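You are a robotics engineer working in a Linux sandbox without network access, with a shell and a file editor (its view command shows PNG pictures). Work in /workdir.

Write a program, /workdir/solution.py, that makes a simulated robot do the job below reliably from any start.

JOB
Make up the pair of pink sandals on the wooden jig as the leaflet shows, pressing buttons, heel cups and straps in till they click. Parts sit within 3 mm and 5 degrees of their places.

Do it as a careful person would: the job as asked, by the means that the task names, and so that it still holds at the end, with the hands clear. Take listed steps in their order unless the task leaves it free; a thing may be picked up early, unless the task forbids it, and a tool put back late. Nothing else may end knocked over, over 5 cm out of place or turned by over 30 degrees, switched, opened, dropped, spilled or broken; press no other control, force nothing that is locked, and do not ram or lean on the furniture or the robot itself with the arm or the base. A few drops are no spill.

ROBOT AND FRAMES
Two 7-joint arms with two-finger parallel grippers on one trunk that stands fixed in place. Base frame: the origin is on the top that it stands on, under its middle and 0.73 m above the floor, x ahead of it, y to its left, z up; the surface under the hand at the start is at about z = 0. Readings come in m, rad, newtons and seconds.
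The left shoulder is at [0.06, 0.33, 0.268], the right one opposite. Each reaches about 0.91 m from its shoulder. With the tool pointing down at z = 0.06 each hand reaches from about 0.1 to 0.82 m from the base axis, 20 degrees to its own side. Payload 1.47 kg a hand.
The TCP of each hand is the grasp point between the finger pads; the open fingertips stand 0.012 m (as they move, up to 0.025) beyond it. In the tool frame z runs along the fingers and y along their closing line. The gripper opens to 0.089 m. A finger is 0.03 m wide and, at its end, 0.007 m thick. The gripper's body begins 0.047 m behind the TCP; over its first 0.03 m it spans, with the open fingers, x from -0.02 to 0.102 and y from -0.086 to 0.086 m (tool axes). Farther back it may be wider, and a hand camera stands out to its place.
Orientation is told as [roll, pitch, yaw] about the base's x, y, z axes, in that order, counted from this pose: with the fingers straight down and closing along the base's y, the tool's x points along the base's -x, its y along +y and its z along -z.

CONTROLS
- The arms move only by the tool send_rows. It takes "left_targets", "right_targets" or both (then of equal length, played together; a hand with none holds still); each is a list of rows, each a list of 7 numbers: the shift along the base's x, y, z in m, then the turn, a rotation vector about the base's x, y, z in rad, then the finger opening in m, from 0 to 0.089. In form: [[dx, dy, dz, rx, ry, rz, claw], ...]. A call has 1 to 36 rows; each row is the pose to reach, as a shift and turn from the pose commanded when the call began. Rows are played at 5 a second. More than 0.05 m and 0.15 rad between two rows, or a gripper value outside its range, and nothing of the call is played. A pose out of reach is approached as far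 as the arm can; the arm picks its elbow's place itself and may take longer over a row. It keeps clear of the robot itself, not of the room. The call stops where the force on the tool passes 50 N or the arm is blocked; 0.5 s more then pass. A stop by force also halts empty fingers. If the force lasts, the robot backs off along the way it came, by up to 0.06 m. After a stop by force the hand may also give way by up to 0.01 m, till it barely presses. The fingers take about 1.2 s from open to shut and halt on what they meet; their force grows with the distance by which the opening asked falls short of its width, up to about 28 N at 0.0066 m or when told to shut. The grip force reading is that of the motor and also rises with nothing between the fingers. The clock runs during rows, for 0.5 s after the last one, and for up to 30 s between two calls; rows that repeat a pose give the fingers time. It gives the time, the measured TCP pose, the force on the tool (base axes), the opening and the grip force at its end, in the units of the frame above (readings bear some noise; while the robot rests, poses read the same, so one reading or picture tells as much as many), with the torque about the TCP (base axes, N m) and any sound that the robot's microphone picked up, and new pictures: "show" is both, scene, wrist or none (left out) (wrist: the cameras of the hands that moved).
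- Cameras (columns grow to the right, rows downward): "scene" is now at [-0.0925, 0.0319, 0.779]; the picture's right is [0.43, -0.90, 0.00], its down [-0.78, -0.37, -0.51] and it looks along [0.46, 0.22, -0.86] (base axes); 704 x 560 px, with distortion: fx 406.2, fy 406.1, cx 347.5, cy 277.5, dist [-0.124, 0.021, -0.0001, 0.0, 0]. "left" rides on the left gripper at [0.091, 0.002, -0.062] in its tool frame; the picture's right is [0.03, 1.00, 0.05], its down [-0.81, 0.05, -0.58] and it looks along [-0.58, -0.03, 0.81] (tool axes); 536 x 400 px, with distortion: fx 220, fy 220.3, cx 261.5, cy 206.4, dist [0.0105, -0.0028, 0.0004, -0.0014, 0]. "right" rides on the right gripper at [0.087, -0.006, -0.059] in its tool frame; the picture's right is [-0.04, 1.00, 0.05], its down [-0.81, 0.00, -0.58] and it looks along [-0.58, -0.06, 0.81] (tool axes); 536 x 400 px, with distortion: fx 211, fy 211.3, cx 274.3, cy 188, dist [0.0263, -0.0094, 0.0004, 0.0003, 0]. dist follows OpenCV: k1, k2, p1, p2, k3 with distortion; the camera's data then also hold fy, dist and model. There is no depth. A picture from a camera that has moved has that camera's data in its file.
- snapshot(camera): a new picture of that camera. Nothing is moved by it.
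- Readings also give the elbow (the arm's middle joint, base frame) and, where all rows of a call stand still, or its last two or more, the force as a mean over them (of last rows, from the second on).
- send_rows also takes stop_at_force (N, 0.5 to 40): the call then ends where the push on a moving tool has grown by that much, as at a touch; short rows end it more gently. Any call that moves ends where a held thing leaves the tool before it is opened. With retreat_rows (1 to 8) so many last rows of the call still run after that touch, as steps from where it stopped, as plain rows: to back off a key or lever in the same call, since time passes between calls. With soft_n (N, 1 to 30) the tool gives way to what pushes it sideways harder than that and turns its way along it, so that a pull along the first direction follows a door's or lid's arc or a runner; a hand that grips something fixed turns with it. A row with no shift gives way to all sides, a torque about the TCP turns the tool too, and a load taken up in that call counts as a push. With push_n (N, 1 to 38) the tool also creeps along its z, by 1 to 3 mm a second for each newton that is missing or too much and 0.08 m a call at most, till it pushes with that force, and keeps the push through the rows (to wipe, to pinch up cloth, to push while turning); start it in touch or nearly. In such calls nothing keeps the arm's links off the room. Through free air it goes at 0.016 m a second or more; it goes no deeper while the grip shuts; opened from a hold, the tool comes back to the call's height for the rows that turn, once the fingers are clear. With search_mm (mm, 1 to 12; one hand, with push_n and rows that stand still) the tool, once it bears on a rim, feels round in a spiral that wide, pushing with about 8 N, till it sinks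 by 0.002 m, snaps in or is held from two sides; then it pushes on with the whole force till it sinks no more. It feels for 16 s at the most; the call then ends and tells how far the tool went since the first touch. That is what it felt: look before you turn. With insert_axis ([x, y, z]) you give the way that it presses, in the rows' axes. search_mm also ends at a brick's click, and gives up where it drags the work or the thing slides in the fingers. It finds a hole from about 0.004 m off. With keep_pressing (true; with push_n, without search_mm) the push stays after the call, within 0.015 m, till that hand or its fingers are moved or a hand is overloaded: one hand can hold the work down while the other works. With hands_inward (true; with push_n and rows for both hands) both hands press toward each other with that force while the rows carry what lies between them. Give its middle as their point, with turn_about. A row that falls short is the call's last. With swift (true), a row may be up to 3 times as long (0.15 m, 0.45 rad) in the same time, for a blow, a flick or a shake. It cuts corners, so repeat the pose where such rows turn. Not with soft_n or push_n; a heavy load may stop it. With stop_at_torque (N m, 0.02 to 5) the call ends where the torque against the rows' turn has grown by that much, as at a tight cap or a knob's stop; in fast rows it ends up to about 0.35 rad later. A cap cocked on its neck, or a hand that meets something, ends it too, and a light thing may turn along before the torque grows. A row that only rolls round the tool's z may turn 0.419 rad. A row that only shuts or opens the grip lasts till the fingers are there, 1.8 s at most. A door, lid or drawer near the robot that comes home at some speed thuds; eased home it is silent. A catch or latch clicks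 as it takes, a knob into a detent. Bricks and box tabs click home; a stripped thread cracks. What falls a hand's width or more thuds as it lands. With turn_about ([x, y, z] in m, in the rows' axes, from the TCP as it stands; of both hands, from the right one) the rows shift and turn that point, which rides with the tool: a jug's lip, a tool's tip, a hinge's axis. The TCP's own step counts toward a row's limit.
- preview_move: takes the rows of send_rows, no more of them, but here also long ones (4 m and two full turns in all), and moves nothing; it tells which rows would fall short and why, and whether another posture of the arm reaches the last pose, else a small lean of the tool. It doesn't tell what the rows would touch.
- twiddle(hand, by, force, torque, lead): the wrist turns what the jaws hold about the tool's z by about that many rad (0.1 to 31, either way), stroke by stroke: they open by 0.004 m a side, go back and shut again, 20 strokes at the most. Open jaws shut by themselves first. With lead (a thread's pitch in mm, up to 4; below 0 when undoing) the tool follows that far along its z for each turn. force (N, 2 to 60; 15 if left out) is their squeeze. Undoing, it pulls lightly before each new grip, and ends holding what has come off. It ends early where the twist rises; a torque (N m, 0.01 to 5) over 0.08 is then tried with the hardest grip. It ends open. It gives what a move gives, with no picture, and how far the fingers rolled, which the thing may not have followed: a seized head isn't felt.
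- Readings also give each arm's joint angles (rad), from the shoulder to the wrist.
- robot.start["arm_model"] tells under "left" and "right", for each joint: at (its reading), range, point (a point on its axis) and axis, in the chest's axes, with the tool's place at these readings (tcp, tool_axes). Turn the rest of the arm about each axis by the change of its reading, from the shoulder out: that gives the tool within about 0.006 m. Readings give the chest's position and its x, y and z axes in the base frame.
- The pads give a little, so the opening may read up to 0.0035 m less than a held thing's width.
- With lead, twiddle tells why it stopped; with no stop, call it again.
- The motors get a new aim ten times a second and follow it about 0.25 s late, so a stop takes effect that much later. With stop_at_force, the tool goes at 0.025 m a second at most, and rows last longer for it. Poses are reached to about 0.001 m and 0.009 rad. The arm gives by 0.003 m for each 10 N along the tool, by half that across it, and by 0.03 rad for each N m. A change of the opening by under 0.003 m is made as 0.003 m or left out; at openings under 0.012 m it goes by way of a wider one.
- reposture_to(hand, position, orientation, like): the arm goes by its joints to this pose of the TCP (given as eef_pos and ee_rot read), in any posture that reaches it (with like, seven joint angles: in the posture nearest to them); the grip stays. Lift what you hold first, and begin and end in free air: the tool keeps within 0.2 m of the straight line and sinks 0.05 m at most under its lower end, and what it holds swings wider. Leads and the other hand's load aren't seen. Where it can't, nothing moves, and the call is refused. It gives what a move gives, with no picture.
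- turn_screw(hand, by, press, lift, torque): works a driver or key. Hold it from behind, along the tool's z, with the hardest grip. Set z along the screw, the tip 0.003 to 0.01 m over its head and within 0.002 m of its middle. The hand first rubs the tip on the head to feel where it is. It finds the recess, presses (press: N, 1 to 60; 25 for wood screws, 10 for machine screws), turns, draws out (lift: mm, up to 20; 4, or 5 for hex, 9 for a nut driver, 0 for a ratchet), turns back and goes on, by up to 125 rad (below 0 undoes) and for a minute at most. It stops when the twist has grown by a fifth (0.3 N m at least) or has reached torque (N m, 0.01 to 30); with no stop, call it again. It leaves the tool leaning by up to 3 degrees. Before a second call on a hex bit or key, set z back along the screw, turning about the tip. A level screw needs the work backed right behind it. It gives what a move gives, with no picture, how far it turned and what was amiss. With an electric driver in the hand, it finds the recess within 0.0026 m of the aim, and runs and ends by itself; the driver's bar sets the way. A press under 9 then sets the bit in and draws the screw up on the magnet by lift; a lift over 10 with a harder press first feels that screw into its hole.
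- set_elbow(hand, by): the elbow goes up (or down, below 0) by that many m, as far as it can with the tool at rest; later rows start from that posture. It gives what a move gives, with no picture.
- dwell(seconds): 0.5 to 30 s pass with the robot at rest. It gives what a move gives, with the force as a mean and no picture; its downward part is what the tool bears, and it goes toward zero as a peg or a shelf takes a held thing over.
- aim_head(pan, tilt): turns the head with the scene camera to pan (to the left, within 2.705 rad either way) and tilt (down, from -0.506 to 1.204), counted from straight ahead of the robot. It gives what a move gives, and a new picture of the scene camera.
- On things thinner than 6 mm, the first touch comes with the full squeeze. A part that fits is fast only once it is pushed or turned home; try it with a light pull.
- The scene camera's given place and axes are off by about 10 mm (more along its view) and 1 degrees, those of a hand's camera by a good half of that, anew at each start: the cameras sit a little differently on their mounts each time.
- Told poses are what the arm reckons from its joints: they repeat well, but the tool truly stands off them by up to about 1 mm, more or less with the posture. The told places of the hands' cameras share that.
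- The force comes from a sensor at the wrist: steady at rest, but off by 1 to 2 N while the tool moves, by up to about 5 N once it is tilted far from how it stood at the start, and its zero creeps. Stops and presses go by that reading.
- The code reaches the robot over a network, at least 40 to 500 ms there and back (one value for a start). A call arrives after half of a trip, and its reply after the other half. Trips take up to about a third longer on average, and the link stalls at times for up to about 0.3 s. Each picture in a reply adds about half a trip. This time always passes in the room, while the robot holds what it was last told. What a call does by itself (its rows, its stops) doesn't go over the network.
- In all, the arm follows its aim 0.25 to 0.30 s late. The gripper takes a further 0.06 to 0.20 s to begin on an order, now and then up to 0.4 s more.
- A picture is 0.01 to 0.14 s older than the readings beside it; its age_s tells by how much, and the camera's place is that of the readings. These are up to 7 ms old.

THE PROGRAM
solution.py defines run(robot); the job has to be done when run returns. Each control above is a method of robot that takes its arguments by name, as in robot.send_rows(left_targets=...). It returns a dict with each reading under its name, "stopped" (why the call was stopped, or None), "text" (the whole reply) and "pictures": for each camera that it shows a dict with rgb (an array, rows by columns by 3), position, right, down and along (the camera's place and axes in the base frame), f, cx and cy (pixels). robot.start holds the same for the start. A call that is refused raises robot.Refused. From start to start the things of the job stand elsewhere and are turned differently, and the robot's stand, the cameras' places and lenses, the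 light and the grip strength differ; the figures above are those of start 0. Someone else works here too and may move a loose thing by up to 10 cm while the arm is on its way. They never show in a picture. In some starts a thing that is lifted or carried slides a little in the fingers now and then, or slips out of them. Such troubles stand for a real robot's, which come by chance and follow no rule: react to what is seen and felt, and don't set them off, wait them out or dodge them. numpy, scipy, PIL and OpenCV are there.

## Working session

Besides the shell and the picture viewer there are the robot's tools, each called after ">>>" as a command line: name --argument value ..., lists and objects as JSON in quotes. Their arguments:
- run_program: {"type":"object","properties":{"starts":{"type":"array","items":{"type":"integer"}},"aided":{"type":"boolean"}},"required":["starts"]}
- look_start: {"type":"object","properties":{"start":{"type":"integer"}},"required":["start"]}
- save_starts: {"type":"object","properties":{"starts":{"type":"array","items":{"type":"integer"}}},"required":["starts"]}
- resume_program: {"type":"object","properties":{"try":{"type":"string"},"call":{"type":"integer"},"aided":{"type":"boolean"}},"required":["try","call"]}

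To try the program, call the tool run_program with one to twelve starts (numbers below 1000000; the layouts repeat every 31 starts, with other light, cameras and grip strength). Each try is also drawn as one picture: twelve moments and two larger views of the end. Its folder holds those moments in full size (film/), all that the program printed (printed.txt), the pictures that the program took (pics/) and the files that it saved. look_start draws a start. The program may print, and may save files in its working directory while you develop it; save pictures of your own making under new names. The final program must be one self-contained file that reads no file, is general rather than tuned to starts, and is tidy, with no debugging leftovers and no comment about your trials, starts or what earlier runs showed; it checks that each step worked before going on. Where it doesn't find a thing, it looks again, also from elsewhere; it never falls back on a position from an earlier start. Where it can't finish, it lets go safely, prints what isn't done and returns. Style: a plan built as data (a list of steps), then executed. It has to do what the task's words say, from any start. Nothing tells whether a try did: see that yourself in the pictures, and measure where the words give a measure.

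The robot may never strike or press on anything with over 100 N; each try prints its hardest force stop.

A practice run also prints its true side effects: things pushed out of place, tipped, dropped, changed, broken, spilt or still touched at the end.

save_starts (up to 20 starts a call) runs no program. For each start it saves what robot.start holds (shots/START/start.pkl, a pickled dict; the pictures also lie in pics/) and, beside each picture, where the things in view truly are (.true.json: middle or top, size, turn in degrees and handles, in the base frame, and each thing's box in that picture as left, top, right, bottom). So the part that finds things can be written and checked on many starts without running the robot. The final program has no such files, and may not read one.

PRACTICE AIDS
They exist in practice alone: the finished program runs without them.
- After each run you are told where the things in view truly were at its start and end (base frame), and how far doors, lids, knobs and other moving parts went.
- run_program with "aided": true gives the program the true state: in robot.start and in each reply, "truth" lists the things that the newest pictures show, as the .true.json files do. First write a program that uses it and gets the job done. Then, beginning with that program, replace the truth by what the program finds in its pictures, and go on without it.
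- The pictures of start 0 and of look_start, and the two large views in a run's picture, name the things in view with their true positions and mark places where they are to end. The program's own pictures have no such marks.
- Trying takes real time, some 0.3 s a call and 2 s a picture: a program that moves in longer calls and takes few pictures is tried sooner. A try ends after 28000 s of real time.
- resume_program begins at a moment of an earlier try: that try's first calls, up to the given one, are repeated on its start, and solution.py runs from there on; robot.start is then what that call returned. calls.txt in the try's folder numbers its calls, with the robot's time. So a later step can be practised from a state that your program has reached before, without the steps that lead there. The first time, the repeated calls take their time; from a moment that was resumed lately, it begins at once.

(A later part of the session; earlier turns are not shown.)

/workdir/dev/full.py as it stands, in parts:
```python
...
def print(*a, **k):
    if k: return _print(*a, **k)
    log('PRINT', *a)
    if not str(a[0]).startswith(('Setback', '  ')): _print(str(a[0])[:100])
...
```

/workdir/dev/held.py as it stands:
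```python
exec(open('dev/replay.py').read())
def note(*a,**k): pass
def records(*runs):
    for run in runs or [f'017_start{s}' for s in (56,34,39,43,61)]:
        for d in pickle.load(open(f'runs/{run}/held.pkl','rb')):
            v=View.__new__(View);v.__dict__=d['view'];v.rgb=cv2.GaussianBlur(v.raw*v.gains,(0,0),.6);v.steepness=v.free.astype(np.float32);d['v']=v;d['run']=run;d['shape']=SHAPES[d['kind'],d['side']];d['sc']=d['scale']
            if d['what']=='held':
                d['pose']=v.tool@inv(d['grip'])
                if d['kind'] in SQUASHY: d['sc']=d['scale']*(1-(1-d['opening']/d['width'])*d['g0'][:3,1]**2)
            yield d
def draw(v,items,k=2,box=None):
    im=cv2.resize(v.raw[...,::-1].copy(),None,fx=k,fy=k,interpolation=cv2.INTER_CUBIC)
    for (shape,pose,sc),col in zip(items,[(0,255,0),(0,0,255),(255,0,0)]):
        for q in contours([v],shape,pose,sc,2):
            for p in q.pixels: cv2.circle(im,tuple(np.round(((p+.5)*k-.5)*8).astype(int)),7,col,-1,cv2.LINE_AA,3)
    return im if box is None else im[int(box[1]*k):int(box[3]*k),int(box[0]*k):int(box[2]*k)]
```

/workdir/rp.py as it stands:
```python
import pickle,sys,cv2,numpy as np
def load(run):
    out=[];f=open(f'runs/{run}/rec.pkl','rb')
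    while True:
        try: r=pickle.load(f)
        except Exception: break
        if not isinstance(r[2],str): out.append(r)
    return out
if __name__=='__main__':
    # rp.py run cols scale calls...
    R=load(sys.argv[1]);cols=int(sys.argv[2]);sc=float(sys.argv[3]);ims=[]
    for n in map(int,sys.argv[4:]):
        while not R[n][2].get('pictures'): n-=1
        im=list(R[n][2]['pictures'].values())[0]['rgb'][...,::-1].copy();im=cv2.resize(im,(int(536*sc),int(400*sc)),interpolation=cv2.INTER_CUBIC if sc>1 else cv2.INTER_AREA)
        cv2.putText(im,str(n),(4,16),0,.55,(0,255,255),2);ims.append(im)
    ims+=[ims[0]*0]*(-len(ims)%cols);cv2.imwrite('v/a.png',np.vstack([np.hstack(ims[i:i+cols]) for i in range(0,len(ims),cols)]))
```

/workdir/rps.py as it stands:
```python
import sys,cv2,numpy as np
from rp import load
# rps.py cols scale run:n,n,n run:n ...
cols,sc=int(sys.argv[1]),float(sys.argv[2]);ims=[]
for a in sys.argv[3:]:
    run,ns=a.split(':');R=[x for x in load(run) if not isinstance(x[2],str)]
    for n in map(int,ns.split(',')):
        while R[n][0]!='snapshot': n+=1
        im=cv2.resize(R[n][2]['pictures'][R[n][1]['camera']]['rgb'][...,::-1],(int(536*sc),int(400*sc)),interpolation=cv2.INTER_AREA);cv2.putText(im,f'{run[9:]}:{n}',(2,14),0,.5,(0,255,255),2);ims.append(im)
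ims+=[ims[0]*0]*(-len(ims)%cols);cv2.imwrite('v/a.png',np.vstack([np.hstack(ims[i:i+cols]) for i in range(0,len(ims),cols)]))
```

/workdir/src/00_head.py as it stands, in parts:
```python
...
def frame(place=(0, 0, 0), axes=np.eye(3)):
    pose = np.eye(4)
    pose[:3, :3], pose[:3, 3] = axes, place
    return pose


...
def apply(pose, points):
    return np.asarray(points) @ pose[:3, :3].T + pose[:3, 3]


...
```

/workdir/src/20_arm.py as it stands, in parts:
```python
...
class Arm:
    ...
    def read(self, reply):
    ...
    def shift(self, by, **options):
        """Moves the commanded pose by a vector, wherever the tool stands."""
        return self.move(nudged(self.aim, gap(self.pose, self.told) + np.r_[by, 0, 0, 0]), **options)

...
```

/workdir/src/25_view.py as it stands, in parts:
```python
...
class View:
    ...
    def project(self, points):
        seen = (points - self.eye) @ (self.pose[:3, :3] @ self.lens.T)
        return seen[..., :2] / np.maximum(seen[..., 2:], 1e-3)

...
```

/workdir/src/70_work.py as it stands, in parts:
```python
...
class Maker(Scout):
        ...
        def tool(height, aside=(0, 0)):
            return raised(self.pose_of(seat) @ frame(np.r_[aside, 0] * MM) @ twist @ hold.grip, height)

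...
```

```bash
cd /workdir && cat > t10.py <<'E'
exec(open('dev/held.py').read())
for d in records():
    if d['what']!='held': continue
    v,sh,sc=d['v'],d['shape'],d['sc'];spin=.02*(d['kind']!='button');P=v.tool@inv(d['g0']);A=v.tool[:3,:3]
    t=Fit([v],sh,P,sc,(.0007,.001,.0004,.01,.004,spin,0),axes=A)
    F=[Fit([v],sh,v.tool@frame(np.array(s)*MM)@inv(d['g0']),sc,(.003,.001,.002,.02,.08,spin,0),axes=A) for s in ((0,0,0),(6,0,0),(-6,0,0),(0,0,6),(0,0,-5),(0,0,-10),(12,0,0),(-12,0,0))]
    b=max(F,key=lambda f:f.score);px=np.median(norm(v.project(apply(b.pose,sh.skin*sc))-v.project(apply(t.pose,sh.skin*sc)),axis=1))
    if b.score-t.score>.1 or t.score<.4:
        m=apply(b.pose,sh.middle*sc);k=min([k for k in d['truth'] if d['kind'] in k['name']] or [dict(centre=m*0)],key=lambda k:norm(k['centre']-m));m0=apply(P,sh.middle*sc)
        e=lambda p:((p-m0)@A*1000)[[0,2]].round(1)
        print(d['run'][-2:],d['n'],d['kind'][:4],'%.2f %.2f %.1fpx'%(t.score,b.score,px),'st',e(apply(t.pose,sh.middle*sc)),'sl',e(m),'%.0f'%(gap(inv(v.tool)@b.pose,inv(d['g0']))[4]*1000),'true',e(np.array(k['centre'])))
E
OMP_NUM_THREADS=1 python t10.py | sed 's/  */ /g; s/\[ /[/g; s/ \]/]/g'; python - <<'E'
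from rp import load
R=load('017_start34')
for n in list(range(96,104))+list(range(150,162))+list(range(354,360)):
    r=R[n][2]
    if 't' in r: print(n,r['left_width'],r['left_gripper_force'],r['right_width'],r['right_gripper_force'],str(r['stopped'])[-25:],end=' | ')
E
```

```text
56 169 mids 0.22 0.23 0.2px st [-0.7 -0.1] sl [-0.7 -0.1] -2 true [-0.7 -0.4]
56 395 butt 0.70 0.93 0.5px st [-0.7 -0.1] sl [-2.8 1.6] -11 true [-0.7 0.4]
56 398 butt 0.57 0.97 1.2px st [-0.6 -0.1] sl [-3.2 2.1] 1 true [0.7 0.1]
56 400 butt 0.71 0.97 0.7px st [-0.5 0.] sl [-3.9 3.1] -40 true [0.1 -0.3]
56 430 butt 0.68 0.87 0.7px st [-0.2 -0.2] sl [-1.9 1.2] -66 true [1.3 -0.4]
56 484 butt 0.49 0.95 1.5px st [-0.5 -0.1] sl [-3.3 1.9] 29 true [-0.7 0.2]
56 486 butt 0.41 0.91 1.1px st [-0.7 -0.1] sl [-1.6 0.5] 52 true [-0.5 0.]
56 569 heel 0.61 0.74 2.4px st [0.5 0.3] sl [-1.9 4.3] 2 true [0.2 1.2]
56 572 heel 0.61 0.74 2.3px st [0.5 0.2] sl [-1.8 4.2] 4 true [0.6 1.1]
56 592 heel 0.51 0.73 1.1px st [-0.8 0.1] sl [-2.3 1.5] -19 true [-0.5 -0.1]
56 597 heel 0.49 0.61 1.5px st [-0.6 -0.5] sl [0.7 -2.] 17 true [-1. -0.4]
56 604 heel 0.50 0.60 1.4px st [-0.6 -0.5] sl [0.8 -1.9] 16 true [0. -1.1]
56 804 buck 0.53 0.66 1.0px st [0.5 0.6] sl [-1.3 1.3] -34 true [-0.7 0.3]
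34 158 outs 0.22 0.31 2.6px st [-1.7 -0.2] sl [-3.3 2.3] -5 true [-0.1 1.1]
34 290 outs 0.23 0.68 6.9px st [0.4 0.4] sl [1.3 2.4] -123 true [1.8 1.9]
34 293 outs 0.23 0.34 9.4px st [-0.1 0.4] sl [1.6 6.] -49 true [3.7 4.3]
34 295 outs 0.20 0.28 7.8px st [0.2 0.3] sl [0.7 6.1] -31 true [3.5 4.1]
34 412 butt 0.70 0.90 0.9px st [0. -0.1] sl [3. -3.6] 8 true [1. -1.]
34 520 butt 0.73 0.87 0.6px st [0.2 -0.] sl [-1.2 1.5] -45 true [0.7 -0.1]
34 523 butt 0.78 0.95 0.7px st [0.1 -0.1] sl [3. -3.4] 19 true [0.7 -1.3]
34 576 butt 0.77 0.94 0.3px st [0.1 -0.1] sl [0.1 -0.1] -32 true [1.6 -1.2]
34 635 heel 0.67 0.80 3.7px st [0.1 0.1] sl [-2.5 4.6] 11 true [-0. 0.6]
34 638 heel 0.63 0.75 1.5px st [0.1 0.1] sl [-1.2 2.2] 24 true [0.4 0.1]
39 211 mids 0.30 0.63 2.7px st [0.4 0.8] sl [0.5 -1.7] 55 true [-0.1 -1.4]
39 215 mids 0.25 0.59 2.9px st [0.3 0.7] sl [0.1 -1.8] 51 true [-0. -1.1]
39 513 buck 0.31 0.56 2.9px st [-0.7 0.1] sl [0.8 1.1] -56 true [1.8 -0.8]
39 516 buck 0.41 0.55 0.7px st [1.4 0.3] sl [2.4 -0.7] -5 true [1.3 -0.1]
43 162 mids 0.68 0.83 0.3px st [1.4 -0.9] sl [1.6 -1.] -3 true [1.4 -0.4]
43 165 mids 0.73 0.88 0.3px st [1.5 -1.] sl [1.6 -1.] -3 true [1.6 -0.8]
43 450 butt 0.73 0.90 0.3px st [0. -0.] sl [0.1 -0.3] -28 true [1.4 -0.4]
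43 453 butt 0.57 0.95 0.9px st [-0. -0.] sl [2.6 -3.8] -1 true [1.6 -0.9]
43 509 heel 0.50 0.80 1.5px st [0.1 0.4] sl [-1.6 0.8] -26 true [-0.6 0.6]
43 559 heel 0.52 0.79 1.4px st [-0.1 0.4] sl [-1.1 0.2] -28 true [-0.7 0.5]
43 577 heel 0.59 0.81 1.0px st [0.1 -0.] sl [0.4 -0.1] -38 true [0.3 1.3]
61 291 foot 0.65 0.86 0.9px st [-0.1 -3.1] sl [0.2 -3.4] -41 true [0.7 -3.1]
61 296 foot 0.21 0.85 17.2px st [-0.4 0.] sl [0.3 -9.5] -29 true [0.4 -9.3]
61 303 foot 0.05 0.80 20.1px st [-0.3 0.3] sl [-0.3 -12.6] 36 true [0. -12.]
97 0.0648 0.0 0.0888 0.0 None | 98 0.0648 0.0 0.0888 0.1 None | 99 0.0648 0.0 0.0888 0.1 None | 100 0.0429 15.3 0.0888 0.0 None | 101 0.0499 12.2 0.0888 0.1 e is now the measured one | 102 0.0512 1.4 0.0888 0.0 e is now the measured one | 103 0.0467 0.1 0.0888 0.0 None | 150 0.0157 0.1 0.0888 0.1 None | 151 0.0051 26.5 0.0888 0.0 None | 152 0.0045 26.1 0.0888 0.1 None | 153 0.0045 26.1 0.0888 0.0 None | 154 0.0045 26.2 0.0888 0.0 None | 157 0.0045 26.0 0.0888 0.0 None | 159 0.0045 25.8 0.0888 0.0 None | 160 0.016 0.1 0.0888 0.0 None | 161 0.016 0.1 0.0888 0.1 None | 354 0.0648 0.0 0.0888 0.1 None | 355 0.0504 6.8 0.0888 0.0 None | 356 0.0504 7.4 0.0888 0.1 None | 357 0.0504 7.4 0.0888 0.0 None | 358 0.0504 7.0 0.0888 0.0 None | 
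```

```bash
cd /workdir && python - <<'E'
from rp import load
import numpy as np
for run,rg in (('017_start34',range(99,104)),('017_start27',range(93,101))):
  R=load(run)
  for n in rg:
    nm,kw,r=R[n]
    if 't' in r:
        a='left' if 'left_targets' in kw else 'right';print(n,round(r['t'],1),a,len(kw[a+'_targets']),np.round(kw[a+'_targets'][-1],4)[[2,6]],r[a+'_eef_pos'],r[a+'_width'],r[a+'_gripper_force'],r[a+'_ft_force'],str(r['stopped'])[:60])
R=load('017_start43')
for n in range(495,580):
    if R[n][0]=='snapshot': print(n,[(k['centre'],k['tilt']) for k in R[n][2]['truth'] if 'heel' in k['name']][:1],end=' ')
print()
import collections
for s in (56,34,39,43):
    R=load(f'017_start{s}');print(s,[(n,nm[:4],r['heard']) for n,(nm,kw,r) in enumerate(R) if r.get('heard')])
print(R[509][2].keys())
E
```

```text
99 146.5 left 5 [-0.02    0.0648] [0.3417, 0.2366, 0.0207] 0.0648 0.0 [0.4, 0.3, 0.5] None
100 148.7 left 1 [0.     0.0468] [0.3424, 0.2357, 0.0215] 0.0429 15.3 [-2.0, 0.4, 6.4] None
101 149.4 left 1 [0.     0.0468] [0.3417, 0.2359, 0.0206] 0.0499 12.2 [-0.2, -0.3, 0.6] stopped in row 1 (left hand): the held thing left the tool; 
102 151.0 left 3 [0.0122 0.0468] [0.3415, 0.2363, 0.0327] 0.0512 1.4 [0.0, 0.3, -0.3] stopped in row 3 (left hand): the held thing left the tool; 
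103 151.8 left 1 [-0.0001  0.0468] [0.3417, 0.2362, 0.0327] 0.0467 0.1 [0.0, 0.2, -0.3] None
93 152.5 left 1 [0.     0.0479] [0.4125, 0.4519, 0.0191] 0.0492 3.4 [-0.5, 0.0, 2.9] None
94 153.4 left 1 [0.     0.0479] [0.4125, 0.4519, 0.0191] 0.0492 3.8 [-0.6, 0.0, 2.8] None
95 154.7 left 3 [0.0125 0.0479] [0.4117, 0.4515, 0.0305] 0.0492 3.0 [0.3, -0.2, -0.6] None
96 155.9 left 2 [0.0223 0.0479] [0.4124, 0.4515, 0.0535] 0.0492 2.6 [0.3, -0.1, -0.2] None
99 159.5 left 9 [0.0304 0.0479] [0.436, 0.2367, 0.0835] 0.0492 0.1 [0.0, -0.2, 0.0] stopped in row 9 (left hand): the held thing left the tool; 
100 160.4 left 1 [0.     0.0479] [0.436, 0.2368, 0.0836] 0.0492 0.1 [0.0, -0.2, 0.0] None
500 [([0.434, 0.257, 0.015], 0)] 509 [([0.433, 0.258, 0.05], 0)] 512 [([0.308, 0.11, 0.081], 2)] 514 [([0.307, 0.111, 0.06], 2)] 521 [([0.307, 0.112, 0.06], 2)] 528 [([0.307, 0.111, 0.06], 2)] 535 [([0.307, 0.111, 0.06], 2)] 540 [([0.307, 0.112, 0.06], 2)] 547 [([0.308, 0.112, 0.06], 0)] 554 [([0.309, 0.11, 0.061], 0)] 559 [([0.433, 0.257, 0.051], 1)] 565 [([0.433, 0.258, 0.015], 0)] 568 [([0.433, 0.258, 0.015], 0)] 577 [([0.432, 0.258, 0.05], 0)] 
56 [(337, 'send', 'snap'), (382, 'send', 'snap'), (417, 'send', 'snap'), (553, 'send', 'snap'), (619, 'send', 'snap'), (707, 'send', 'snap'), (784, 'send', 'snap'), (820, 'send', 'snap'), (906, 'send', 'snap'), (968, 'send', 'snap')]
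34 [(449, 'send', 'snap'), (507, 'send', 'snap'), (563, 'send', 'snap'), (621, 'send', 'snap'), (661, 'send', 'snap'), (705, 'send', 'snap'), (782, 'send', 'snap'), (838, 'send', 'snap'), (911, 'send', 'snap'), (1017, 'send', 'snap')]
39 [(310, 'send', 'snap'), (349, 'send', 'snap'), (391, 'send', 'snap'), (425, 'send', 'snap'), (458, 'send', 'snap'), (497, 'send', 'snap'), (581, 'send', 'snap'), (618, 'send', 'snap'), (695, 'send', 'snap'), (778, 'send', 'snap')]
43 [(368, 'send', 'snap'), (401, 'send', 'snap'), (437, 'send', 'snap'), (494, 'send', 'snap'), (603, 'send', 'snap'), (681, 'send', 'snap'), (768, 'send', 'snap')]
dict_keys(['stopped', 'text', 'taken', 'truth', 'pictures'])
```

```bash
cd /workdir && python - <<'E'
from rp import load
import numpy as np,re
for run in ['006_start27','007_start27','008_start58','009_start89']+[f'017_start{s}' for s in (56,34,39,43,61,27)]+['014_start34','014_start56']:
  R=load(run);print('\n',run,end=' ');on=0
  for n,(nm,kw,r) in enumerate(R[:400]):
    if nm!='send_rows': continue
    a='left' if 'left_targets' in kw else 'right';ask=kw[a+'_targets'][-1][6];w=r[a+'_width'];f=r[a+'_gripper_force']
    h=f>1 and .025<w<.07 and (f<22 or run<'010') and n<(110 if run<'010' else 400)
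    if h and not on: print('| %d ask%.0f'%(n,ask*1000),end=' ')
    if h and on in (0,1,4): print('%.1f/%.0f'%(w*1000,f),end=' ')
    on=on+1 if h else 0
E
```

```text
 006_start27 | 69 ask0 38.9/25 38.5/24 38.5/24 | 87 ask0 55.9/27 55.9/28 55.9/28 | 105 ask0 47.7/27 47.4/26 
 007_start27 | 48 ask51 52.2/3 51.4/2 | 56 ask51 51.4/2 51.4/1 | 68 ask51 55.9/16 55.9/17 | 87 ask51 52.9/4 52.9/5 52.9/4 
 008_start58 | 48 ask47 48.8/5 48.8/4 48.5/4 | 67 ask47 55.9/28 55.9/28 55.9/27 | 86 ask49 51.2/5 51.2/6 50.8/5 
 009_start89 | 48 ask47 48.8/5 48.8/5 48.8/4 | 67 ask47 55.9/24 55.9/23 | 87 ask49 51.7/7 51.7/6 51.7/7 
 017_start56 | 108 ask43 44.0/5 44.4/5 44.0/4 | 136 ask43 44.0/7 44.4/5 44.4/5 | 232 ask45 46.4/5 46.4/6 46.4/5 | 255 ask45 46.8/8 47.2/7 46.8/6 | 285 ask45 46.8/6 46.8/6 46.8/6 
 017_start34 | 100 ask47 42.9/15 49.9/12 | 126 ask47 48.3/6 48.0/4 48.0/4 | 286 ask47 47.7/5 48.0/5 | 289 ask47 47.7/5 47.7/4 48.0/5 | 355 ask49 50.4/7 50.4/7 50.4/7 | 379 ask49 50.9/6 51.2/7 50.9/6 
 017_start39 | 117 ask49 50.8/4 50.8/4 50.4/3 | 140 ask49 50.8/3 50.8/4 50.4/2 | 171 ask49 57.2/22 57.2/22 | 175 ask49 57.2/22 57.2/22 | 178 ask49 57.2/21 | 189 ask49 57.2/22 | 191 ask49 57.2/22 57.2/22 | 199 ask49 57.2/21 57.2/22 57.2/21 | 232 ask51 53.2/5 53.2/5 53.2/5 | 256 ask51 52.8/5 52.8/5 52.8/5 
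 017_start43 | 107 ask45 46.7/4 46.7/4 46.4/3 | 132 ask45 46.7/4 46.7/4 46.4/3 | 181 ask45 53.1/22 53.1/22 | 191 ask45 53.1/22 53.1/22 | 206 ask45 53.1/21 53.1/21 | 214 ask45 53.1/22 | 218 ask45 53.1/21 | 229 ask47 49.6/6 49.9/6 49.6/6 | 250 ask47 49.6/5 49.6/5 49.3/5 | 274 ask62 64.1/4 64.1/4 63.5/4 | 295 ask47 49.6/6 49.6/5 49.6/5 
 017_start61 | 148 ask50 50.0/4 50.0/4 50.0/4 | 197 ask50 44.9/8 54.7/8 50.3/3 | 275 ask52 52.9/7 53.2/6 53.2/6 
 017_start27 | 93 ask48 49.2/3 49.2/4 
 014_start34 | 102 ask47 47.7/6 50.4/1 | 130 ask47 48.3/4 48.3/4 48.3/4 | 205 ask47 48.0/5 48.0/5 48.0/5 | 274 ask49 50.4/8 50.4/8 50.4/7 | 297 ask49 50.4/7 50.4/8 50.4/6 
 014_start56 | 105 ask43 44.4/5 44.4/5 44.0/4 | 133 ask43 44.4/5 44.4/6 44.0/5 
```

```bash
cd /workdir && python - <<'E'
from rp import load
import numpy as np
R=load('006_start27')
for n in range(104,len(R)):
    nm,kw,r=R[n]
    if nm=='send_rows' and n<122:
        a='left' if 'left_targets' in kw else 'right';print(n,{k:v for k,v in kw.items() if 'targ' not in k},r[a+'_eef_pos'][2],r[a+'_width'],r[a+'_ft_force'],str(r['stopped'])[26:60])
    elif nm=='snapshot' and n<122: print(n,[(k['name'][-7:],k['foot_top_z'],k['size']) for k in r['truth'] if 'footbed' in k['name'] or 'mids' in k['name']][:3])
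E
cat runs/018_start61/printed.txt | cut -c1-170 | head -14; cat runs/020_start61/printed.txt | cut -c1-170 | head -14
```

```text
104 {'stop_at_force': 6} 0.0186 0.0747 [0.1, 0.1, 0.2] 
105 {} 0.0199 0.0477 [-0.4, -1.3, 4.2] 
107 {} 0.111 0.0474 [0.3, 0.1, -0.6] 
108 [('midsole', [0.018, 0.031], [0.179, 0.072, 0.013]), ('footbed', [0.085, 0.095], [0.179, 0.072, 0.009]), ('midsole', [-0.006, 0.008], [0.179, 0.072, 0.013])]
109 {} 0.0748 0.0474 [0.3, 0.2, -0.3] 
110 [('midsole', [0.018, 0.031], [0.179, 0.072, 0.013]), ('footbed', [0.046, 0.063], [0.179, 0.072, 0.009]), ('midsole', [-0.006, 0.008], [0.179, 0.072, 0.013])]
111 {'stop_at_force': 12} 0.0679 0.0477 [-2.8, -0.3, 7.0] 
112 {'stop_at_force': 12} 0.0589 0.0477 [-5.3, -0.4, 13.6] 
113 {'stop_at_force': 12} 0.0588 0.0477 [-0.7, 0.1, 5.0] 
114 {} 0.0582 0.0677 [0.1, 0.1, 0.1] 
115 {} 0.1269 0.0677 [0.2, 0.2, -0.1] 
116 [('midsole', [0.018, 0.031], [0.179, 0.072, 0.013]), ('footbed', [0.031, 0.07], [0.179, 0.072, 0.009]), ('midsole', [-0.006, 0.008], [0.179, 0.072, 0.013])]
118 {} 0.0816 0.0437 [0.3, -0.1, 0.0] 
119 [('midsole', [0.018, 0.031], [0.179, 0.072, 0.013]), ('footbed', [0.031, 0.07], [0.179, 0.072, 0.009]), ('midsole', [-0.006, 0.008], [0.179, 0.072, 0.013])]
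120 {} 0.0369 0.0437 [0.7, -0.4, 0.2] 
121 {'stop_at_force': 6} 0.0216 0.0437 [0.2, -0.1, 0.3] 
(0, 0) [ 0.1  0.6 -3.2] [-1.8  0.1  5.3] [ 0.  4. -8.] [0, 1, 2, 5]
(0, 0.8) [ 0.   1.8 -8.9] [-0.5 -0.1  2.4] [ 3. -4. -3.] [0, 0, 2, 3, 4, 3, 1, 1, 2]
(0, -0.8) [ 0.2 -0.3 -9.2] [-0.3  0.1  0.1] [ 6. -7.  0.] [0, 0, 0, 0, 0, 0, 0, 0, 0]
(0.8, 0) [ 0.8 -0.1 -9.1] [-0.1 -0.1  0.1] [ 8. -9.  0.] [0, 0, 0, 0, 0, 0, 0, 0, 0]
(-0.8, 0) [-0.4  0.5 -9.2] [ 0.7 -0.1  1. ] [ 8. -8. -1.] [0, 0, 0, 0, 0, 0, 0, 0, 1]
(0, 1.6) [ 0.5  2.1 -9.1] [-0.8  0.1  1.6] [  5. -11.   0.] [0, 0, 0, 0, 0, 0, 0, 1, 2]
(0, -1.6) [ 0.2 -1.1 -9.4] [-0.1  0.8  2.1] [16. -8. -1.] [0, 0, 0, 0, 0, 0, 0, 1, 2]
(1.6, 0) [ 1.7  0.2 -8.9] [-1.2  0.4  2.8] [  5. -11.  -1.] [0, 0, 0, 0, 0, 0, 0, 1, 3]
(-1.6, 0) [-1.1  0.6 -9.6] [ 0.8 -0.1  0.7] [ 8. -7.  0.] [0, 0, 0, 0, 0, 0, 0, 0, 1]
(0, 0) [ 0.1  0.7 -9.5] [-0.1 -0.4  0.9] [  6. -13.  -2.] [0, 0, 0, 0, 0, 0, 0, 0, 1]
(0, 0) [-0.2  0.4 -2.5] [-2.6 -0.7  4.2] row 20 [-0.4  0.4 -2.6] [-1.5 -0.7  1. ] 0.0508
(0, 1.8) [ 0.9  2.5 -5.5] [-1.9  0.8  3.7]  [ 1.5  2.  -7.7] [-2.7  0.2  6.2] 0.0512
(0, 0) [ 1.7  0.1 -7. ] [0.2 0.2 0.3]  [ 1.6 -0.3 -7.4] [ 0.1 -0.1  0.7] 0.0512
(0, -1.8) [-0.1 -1.2 -6.4] [ 0.  -0.1  0. ]  [-0.1 -1.  -9.3] [-0.2 -0.2 -0.5] 0.0512
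(0, 0) [ 0.   0.8 -6.4] [-0.6  0.2  2.1]  [-0.2  0.7 -8.3] [-1.2  0.   3.4] 0.0512
(1.8, 0) [ 1.2  0.8 -6.3] [ 0.1 -0.2  0. ]  [ 1.5  0.8 -8.4] [-0.3 -0.1  2. ] 0.0512
(0, 0) [-0.8  1.1 -7. ] [-0.2 -0.1  0.1]  [-0.1  1.1 -8.4] [-0.8  0.   1.9] 0.0512
(-1.8, 0) [-2.5  1.  -6.2] [-0.2 -0.1  0. ]  [-2.5  1.  -9. ] [0.3 0.  0.3] 0.0512
(1, 1) [ 0.7  2.1 -6.1] [-0.1  0.1  0.1]  [ 0.9  2.2 -8.9] [-0.4  0.   1.2] 0.0512
(-1, -1) [-1.7  0.  -6. ] [-0.2  0.3  0.3]  [-1.1  0.4 -8.9] [0.7 0.5 1.3] 0.0512
(1.5, -1) [ 1.3 -0.1 -6.4] [0.2 0.2 0.1]  [ 1.5 -0.1 -9.1] [ 0.3 -0.2  1.5] 0.0512
(-1.5, 1) [-1.8  1.8 -7.3] [ 0.  -0.2  0.2]  [-1.7  1.8 -9.2] [-1.7 -0.1  3.2] 0.0512
```

```bash
cd /workdir && sed -n 258,264p runs/017_start43/calls.txt | cut -c1-110; cat > dev/probe.py <<'E'
import numpy as np
np.set_printoptions(suppress=True,precision=1,linewidth=200)
def run(robot):
    s=robot.start;h='left' if s['left_eef_pos'][2]<.2 else 'right';p0=np.array(s[h+'_eef_pos']);cur=np.zeros(3)
    def mv(to,n=2):
        nonlocal cur
        d=(np.array(to)-cur)/1000;cur=np.array(to,float);return robot.send_rows(**{h+'_targets':[[*(d*min(1,(k+1)/max(n-1,1))),0,0,0,w] for k in range(n)]})
    def z(): return [k['foot_top_z'] for k in robot.snapshot(camera=h)['truth'] if 'left cream' in k['name']][0]
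    for w in (.0472,.041,0.):
        r=mv((0,0,0),5);f0=np.array(r[h+'_ft_force']);F=[];z0=z()
        for d in np.arange(2,15,1.5):
            r=mv((0,0,-d));f=r[h+'_ft_force']-f0;F.append(round(float(f[2]),1))
            if f[2]>5:break
        print(w,r[h+'_width'],r[h+'_gripper_force'],F,z0,z());mv((0,0,0),6)
    for o in ((2.5,0),):
        z0=z();mv((*o,0));F=[]
        for d in np.arange(2,9,1.):
            r=mv((*o,-d));f=r[h+'_ft_force']-f0;F.append((round(float(f[2]),1),round(float(r[h+'_eef_pos'][2]-p0[2])*1000,1)))
        mv((0,0,0),4);print(o,F,z0,z())
E
cp dev/probe.py solution.py
```

```text
258 339.1 s send_rows
259 339.2 s snapshot
260 340.1 s send_rows
261 340.9 s send_rows
262 342.7 s send_rows
263 343.5 s send_rows
264 344.7 s send_rows
```

>>> resume_program --try "017_start43" --call 261 --aided true

```text
start 43: the program ran to its end; ended at 389 s after 50 calls; force stops 0; side effects: sa footbed l is still touched; picture: runs/022_start43/film.png
truly, at the start (base frame, m): left black outsole middle [0.297, 0.235, 0.008], turned 4.0 degrees; left cork midsole middle [0.22, 0.317, -0.003], turned 26.0 degrees; left cream footbed middle [0.252, 0.438, -0.005], turned 5.0 degrees; right black outsole middle [0.305, -0.113, 0.008], turned -13.0 degrees; right cork midsole middle [0.315, -0.229, -0.003], turned 28.0 degrees; right cream footbed middle [0.233, -0.347, -0.005], turned -12.0 degrees; teal cushion button middle [0.136, 0.196, -0.005], turned 27.0 degrees; teal cushion button middle [0.103, 0.054, -0.005], turned -72.0 degrees; pink heel cup middle [0.434, 0.257, 0.015], turned 4.0 degrees; pink buckle strap middle [0.561, 0.427, 0.0], turned -120.0 degrees; pink flower strap middle [0.515, 0.354, 0.0],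 turned -51.0 degrees; teal cushion button middle [0.162, -0.036, -0.005], turned 145.0 degrees; teal cushion button middle [0.087, -0.027, -0.005], turned 81.0 degrees; pink heel cup middle [0.575, -0.184, 0.011], turned 128.0 degrees; pink buckle strap middle [0.491, -0.381, 0.0], turned -144.0 degrees; pink flower strap middle [0.657, -0.298, 0.0], turned 82.0 degrees
truly, at the end (base frame, m): left black outsole middle [0.364, 0.115, 0.022], turned 4.0 degrees; left cork midsole middle [0.364, 0.114, 0.019], turned 4.0 degrees; left cream footbed middle [0.364, 0.115, 0.049], turned 4.0 degrees; right black outsole middle [0.371, 0.0, 0.022], turned 4.0 degrees; right cork midsole middle [0.371, 0.0, 0.019], turned 4.0 degrees; right cream footbed middle [0.233, -0.347, -0.005], turned -12.0 degrees; teal cushion button middle [0.136, 0.196, -0.005], turned 27.0 degrees; teal cushion button middle [0.103, 0.054, -0.005], turned -72.0 degrees; pink heel cup middle [0.434, 0.257, 0.015], turned 4.0 degrees; pink buckle strap middle [0.561, 0.427, 0.0], turned -120.0 degrees; pink flower strap middle [0.515, 0.354, 0.0], turned -51.0 degrees; teal cushion button middle [0.162, -0.036, -0.005], turned 145.0 degrees; teal cushion button middle [0.087, -0.027, -0.005], turned 81.0 degrees; pink heel cup middle [0.575, -0.184, 0.011], turned 128.0 degrees; pink buckle strap middle [0.491, -0.381, 0.0], turned -144.0 degrees; pink flower strap middle [0.657, -0.298, 0.0], turned 82.0 degrees
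0.0472 0.0493 4.6 [-0.2, -0.4, 1.9, -0.5, -0.7, -0.6, -0.7, -0.4, -0.2] [0.042, 0.051] [0.025, 0.041]
0.041 0.0531 27.9 [0.3, 2.0, 4.9, 0.6, 0.1, 0.3, 0.1, 0.2, 0.1] [0.038, 0.054] [0.028, 0.04]
0.0 0.0531 27.5 [0.3, 0.3, 0.0, 0.1, 0.2, 0.2, 0.4, 0.2, 0.2] [0.042, 0.054] [0.028, 0.04]
(2.5, 0) [(0.1, -1.6), (0.4, -3.0), (6.4, -3.9), (1.8, -4.7), (10.7, -5.4), (9.4, -6.0), (12.3, -4.6)] [0.042, 0.054] [0.044, 0.054]
```

```bash
cd /workdir && sed -i 's/for w in (.0472,.041,0.):/for w in (.041,0.):/' dev/probe.py && cp dev/probe.py solution.py; python - <<'E'
from rp import load
R=load('017_start43');print([(n,R[n][2].get('left_width')) for n in range(258,265)])
E
```

```text
[(258, 0.0493), (259, None), (260, 0.0493), (261, 0.0493), (262, 0.0493), (263, 0.0493), (264, 0.0629)]
```

>>> resume_program --try "017_start43" --call 261 --aided true

```text
start 43: the program ran to its end; ended at 370 s after 31 calls; force stops 0; side effects: sa footbed l is still touched; picture: runs/023_start43/film.png
truly, at the start (base frame, m): left black outsole middle [0.297, 0.235, 0.008], turned 4.0 degrees; left cork midsole middle [0.22, 0.317, -0.003], turned 26.0 degrees; left cream footbed middle [0.252, 0.438, -0.005], turned 5.0 degrees; right black outsole middle [0.305, -0.113, 0.008], turned -13.0 degrees; right cork midsole middle [0.315, -0.229, -0.003], turned 28.0 degrees; right cream footbed middle [0.233, -0.347, -0.005], turned -12.0 degrees; teal cushion button middle [0.136, 0.196, -0.005], turned 27.0 degrees; teal cushion button middle [0.103, 0.054, -0.005], turned -72.0 degrees; pink heel cup middle [0.434, 0.257, 0.015], turned 4.0 degrees; pink buckle strap middle [0.561, 0.427, 0.0], turned -120.0 degrees; pink flower strap middle [0.515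, 0.354, 0.0], turned -51.0 degrees; teal cushion button middle [0.162, -0.036, -0.005], turned 145.0 degrees; teal cushion button middle [0.087, -0.027, -0.005], turned 81.0 degrees; pink heel cup middle [0.575, -0.184, 0.011], turned 128.0 degrees; pink buckle strap middle [0.491, -0.381, 0.0], turned -144.0 degrees; pink flower strap middle [0.657, -0.298, 0.0], turned 82.0 degrees
truly, at the end (base frame, m): left black outsole middle [0.363, 0.115, 0.022], turned 4.0 degrees; left cork midsole middle [0.364, 0.115, 0.019], turned 4.0 degrees; left cream footbed middle [0.363, 0.115, 0.049], turned 4.0 degrees; right black outsole middle [0.371, 0.0, 0.022], turned 4.0 degrees; right cork midsole middle [0.371, 0.0, 0.019], turned 4.0 degrees; right cream footbed middle [0.233, -0.347, -0.005], turned -12.0 degrees; teal cushion button middle [0.136, 0.196, -0.005], turned 27.0 degrees; teal cushion button middle [0.103, 0.054, -0.005], turned -72.0 degrees; pink heel cup middle [0.434, 0.257, 0.015], turned 4.0 degrees; pink buckle strap middle [0.561, 0.427, 0.0], turned -120.0 degrees; pink flower strap middle [0.515, 0.354, 0.0], turned -51.0 degrees; teal cushion button middle [0.162, -0.036, -0.005], turned 145.0 degrees; teal cushion button middle [0.087, -0.027, -0.005], turned 81.0 degrees; pink heel cup middle [0.575, -0.184, 0.011], turned 128.0 degrees; pink buckle strap middle [0.491, -0.381, 0.0], turned -144.0 degrees; pink flower strap middle [0.657, -0.298, 0.0], turned 82.0 degrees
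0.041 0.0464 15.0 [-0.3, 1.7, 3.3, 3.3, 3.3, 2.0, 0.9, 1.7, 1.5] [0.041, 0.051] [0.025, 0.04]
0.0 0.0452 24.1 [-0.1, 3.0, 6.5] [0.038, 0.053] [0.036, 0.05]
(2.5, 0) [(0.3, -1.8), (1.9, -2.7), (2.4, -3.4), (1.6, -4.3), (4.0, -4.9), (6.0, -5.9), (12.2, -6.4)] [0.039, 0.054] [0.044, 0.053]
```

```bash
cd /workdir
OMP_NUM_THREADS=1 python rps.py 3 .9 017_start27:106,110,114,118,122,126
```

```text
(no output)
```

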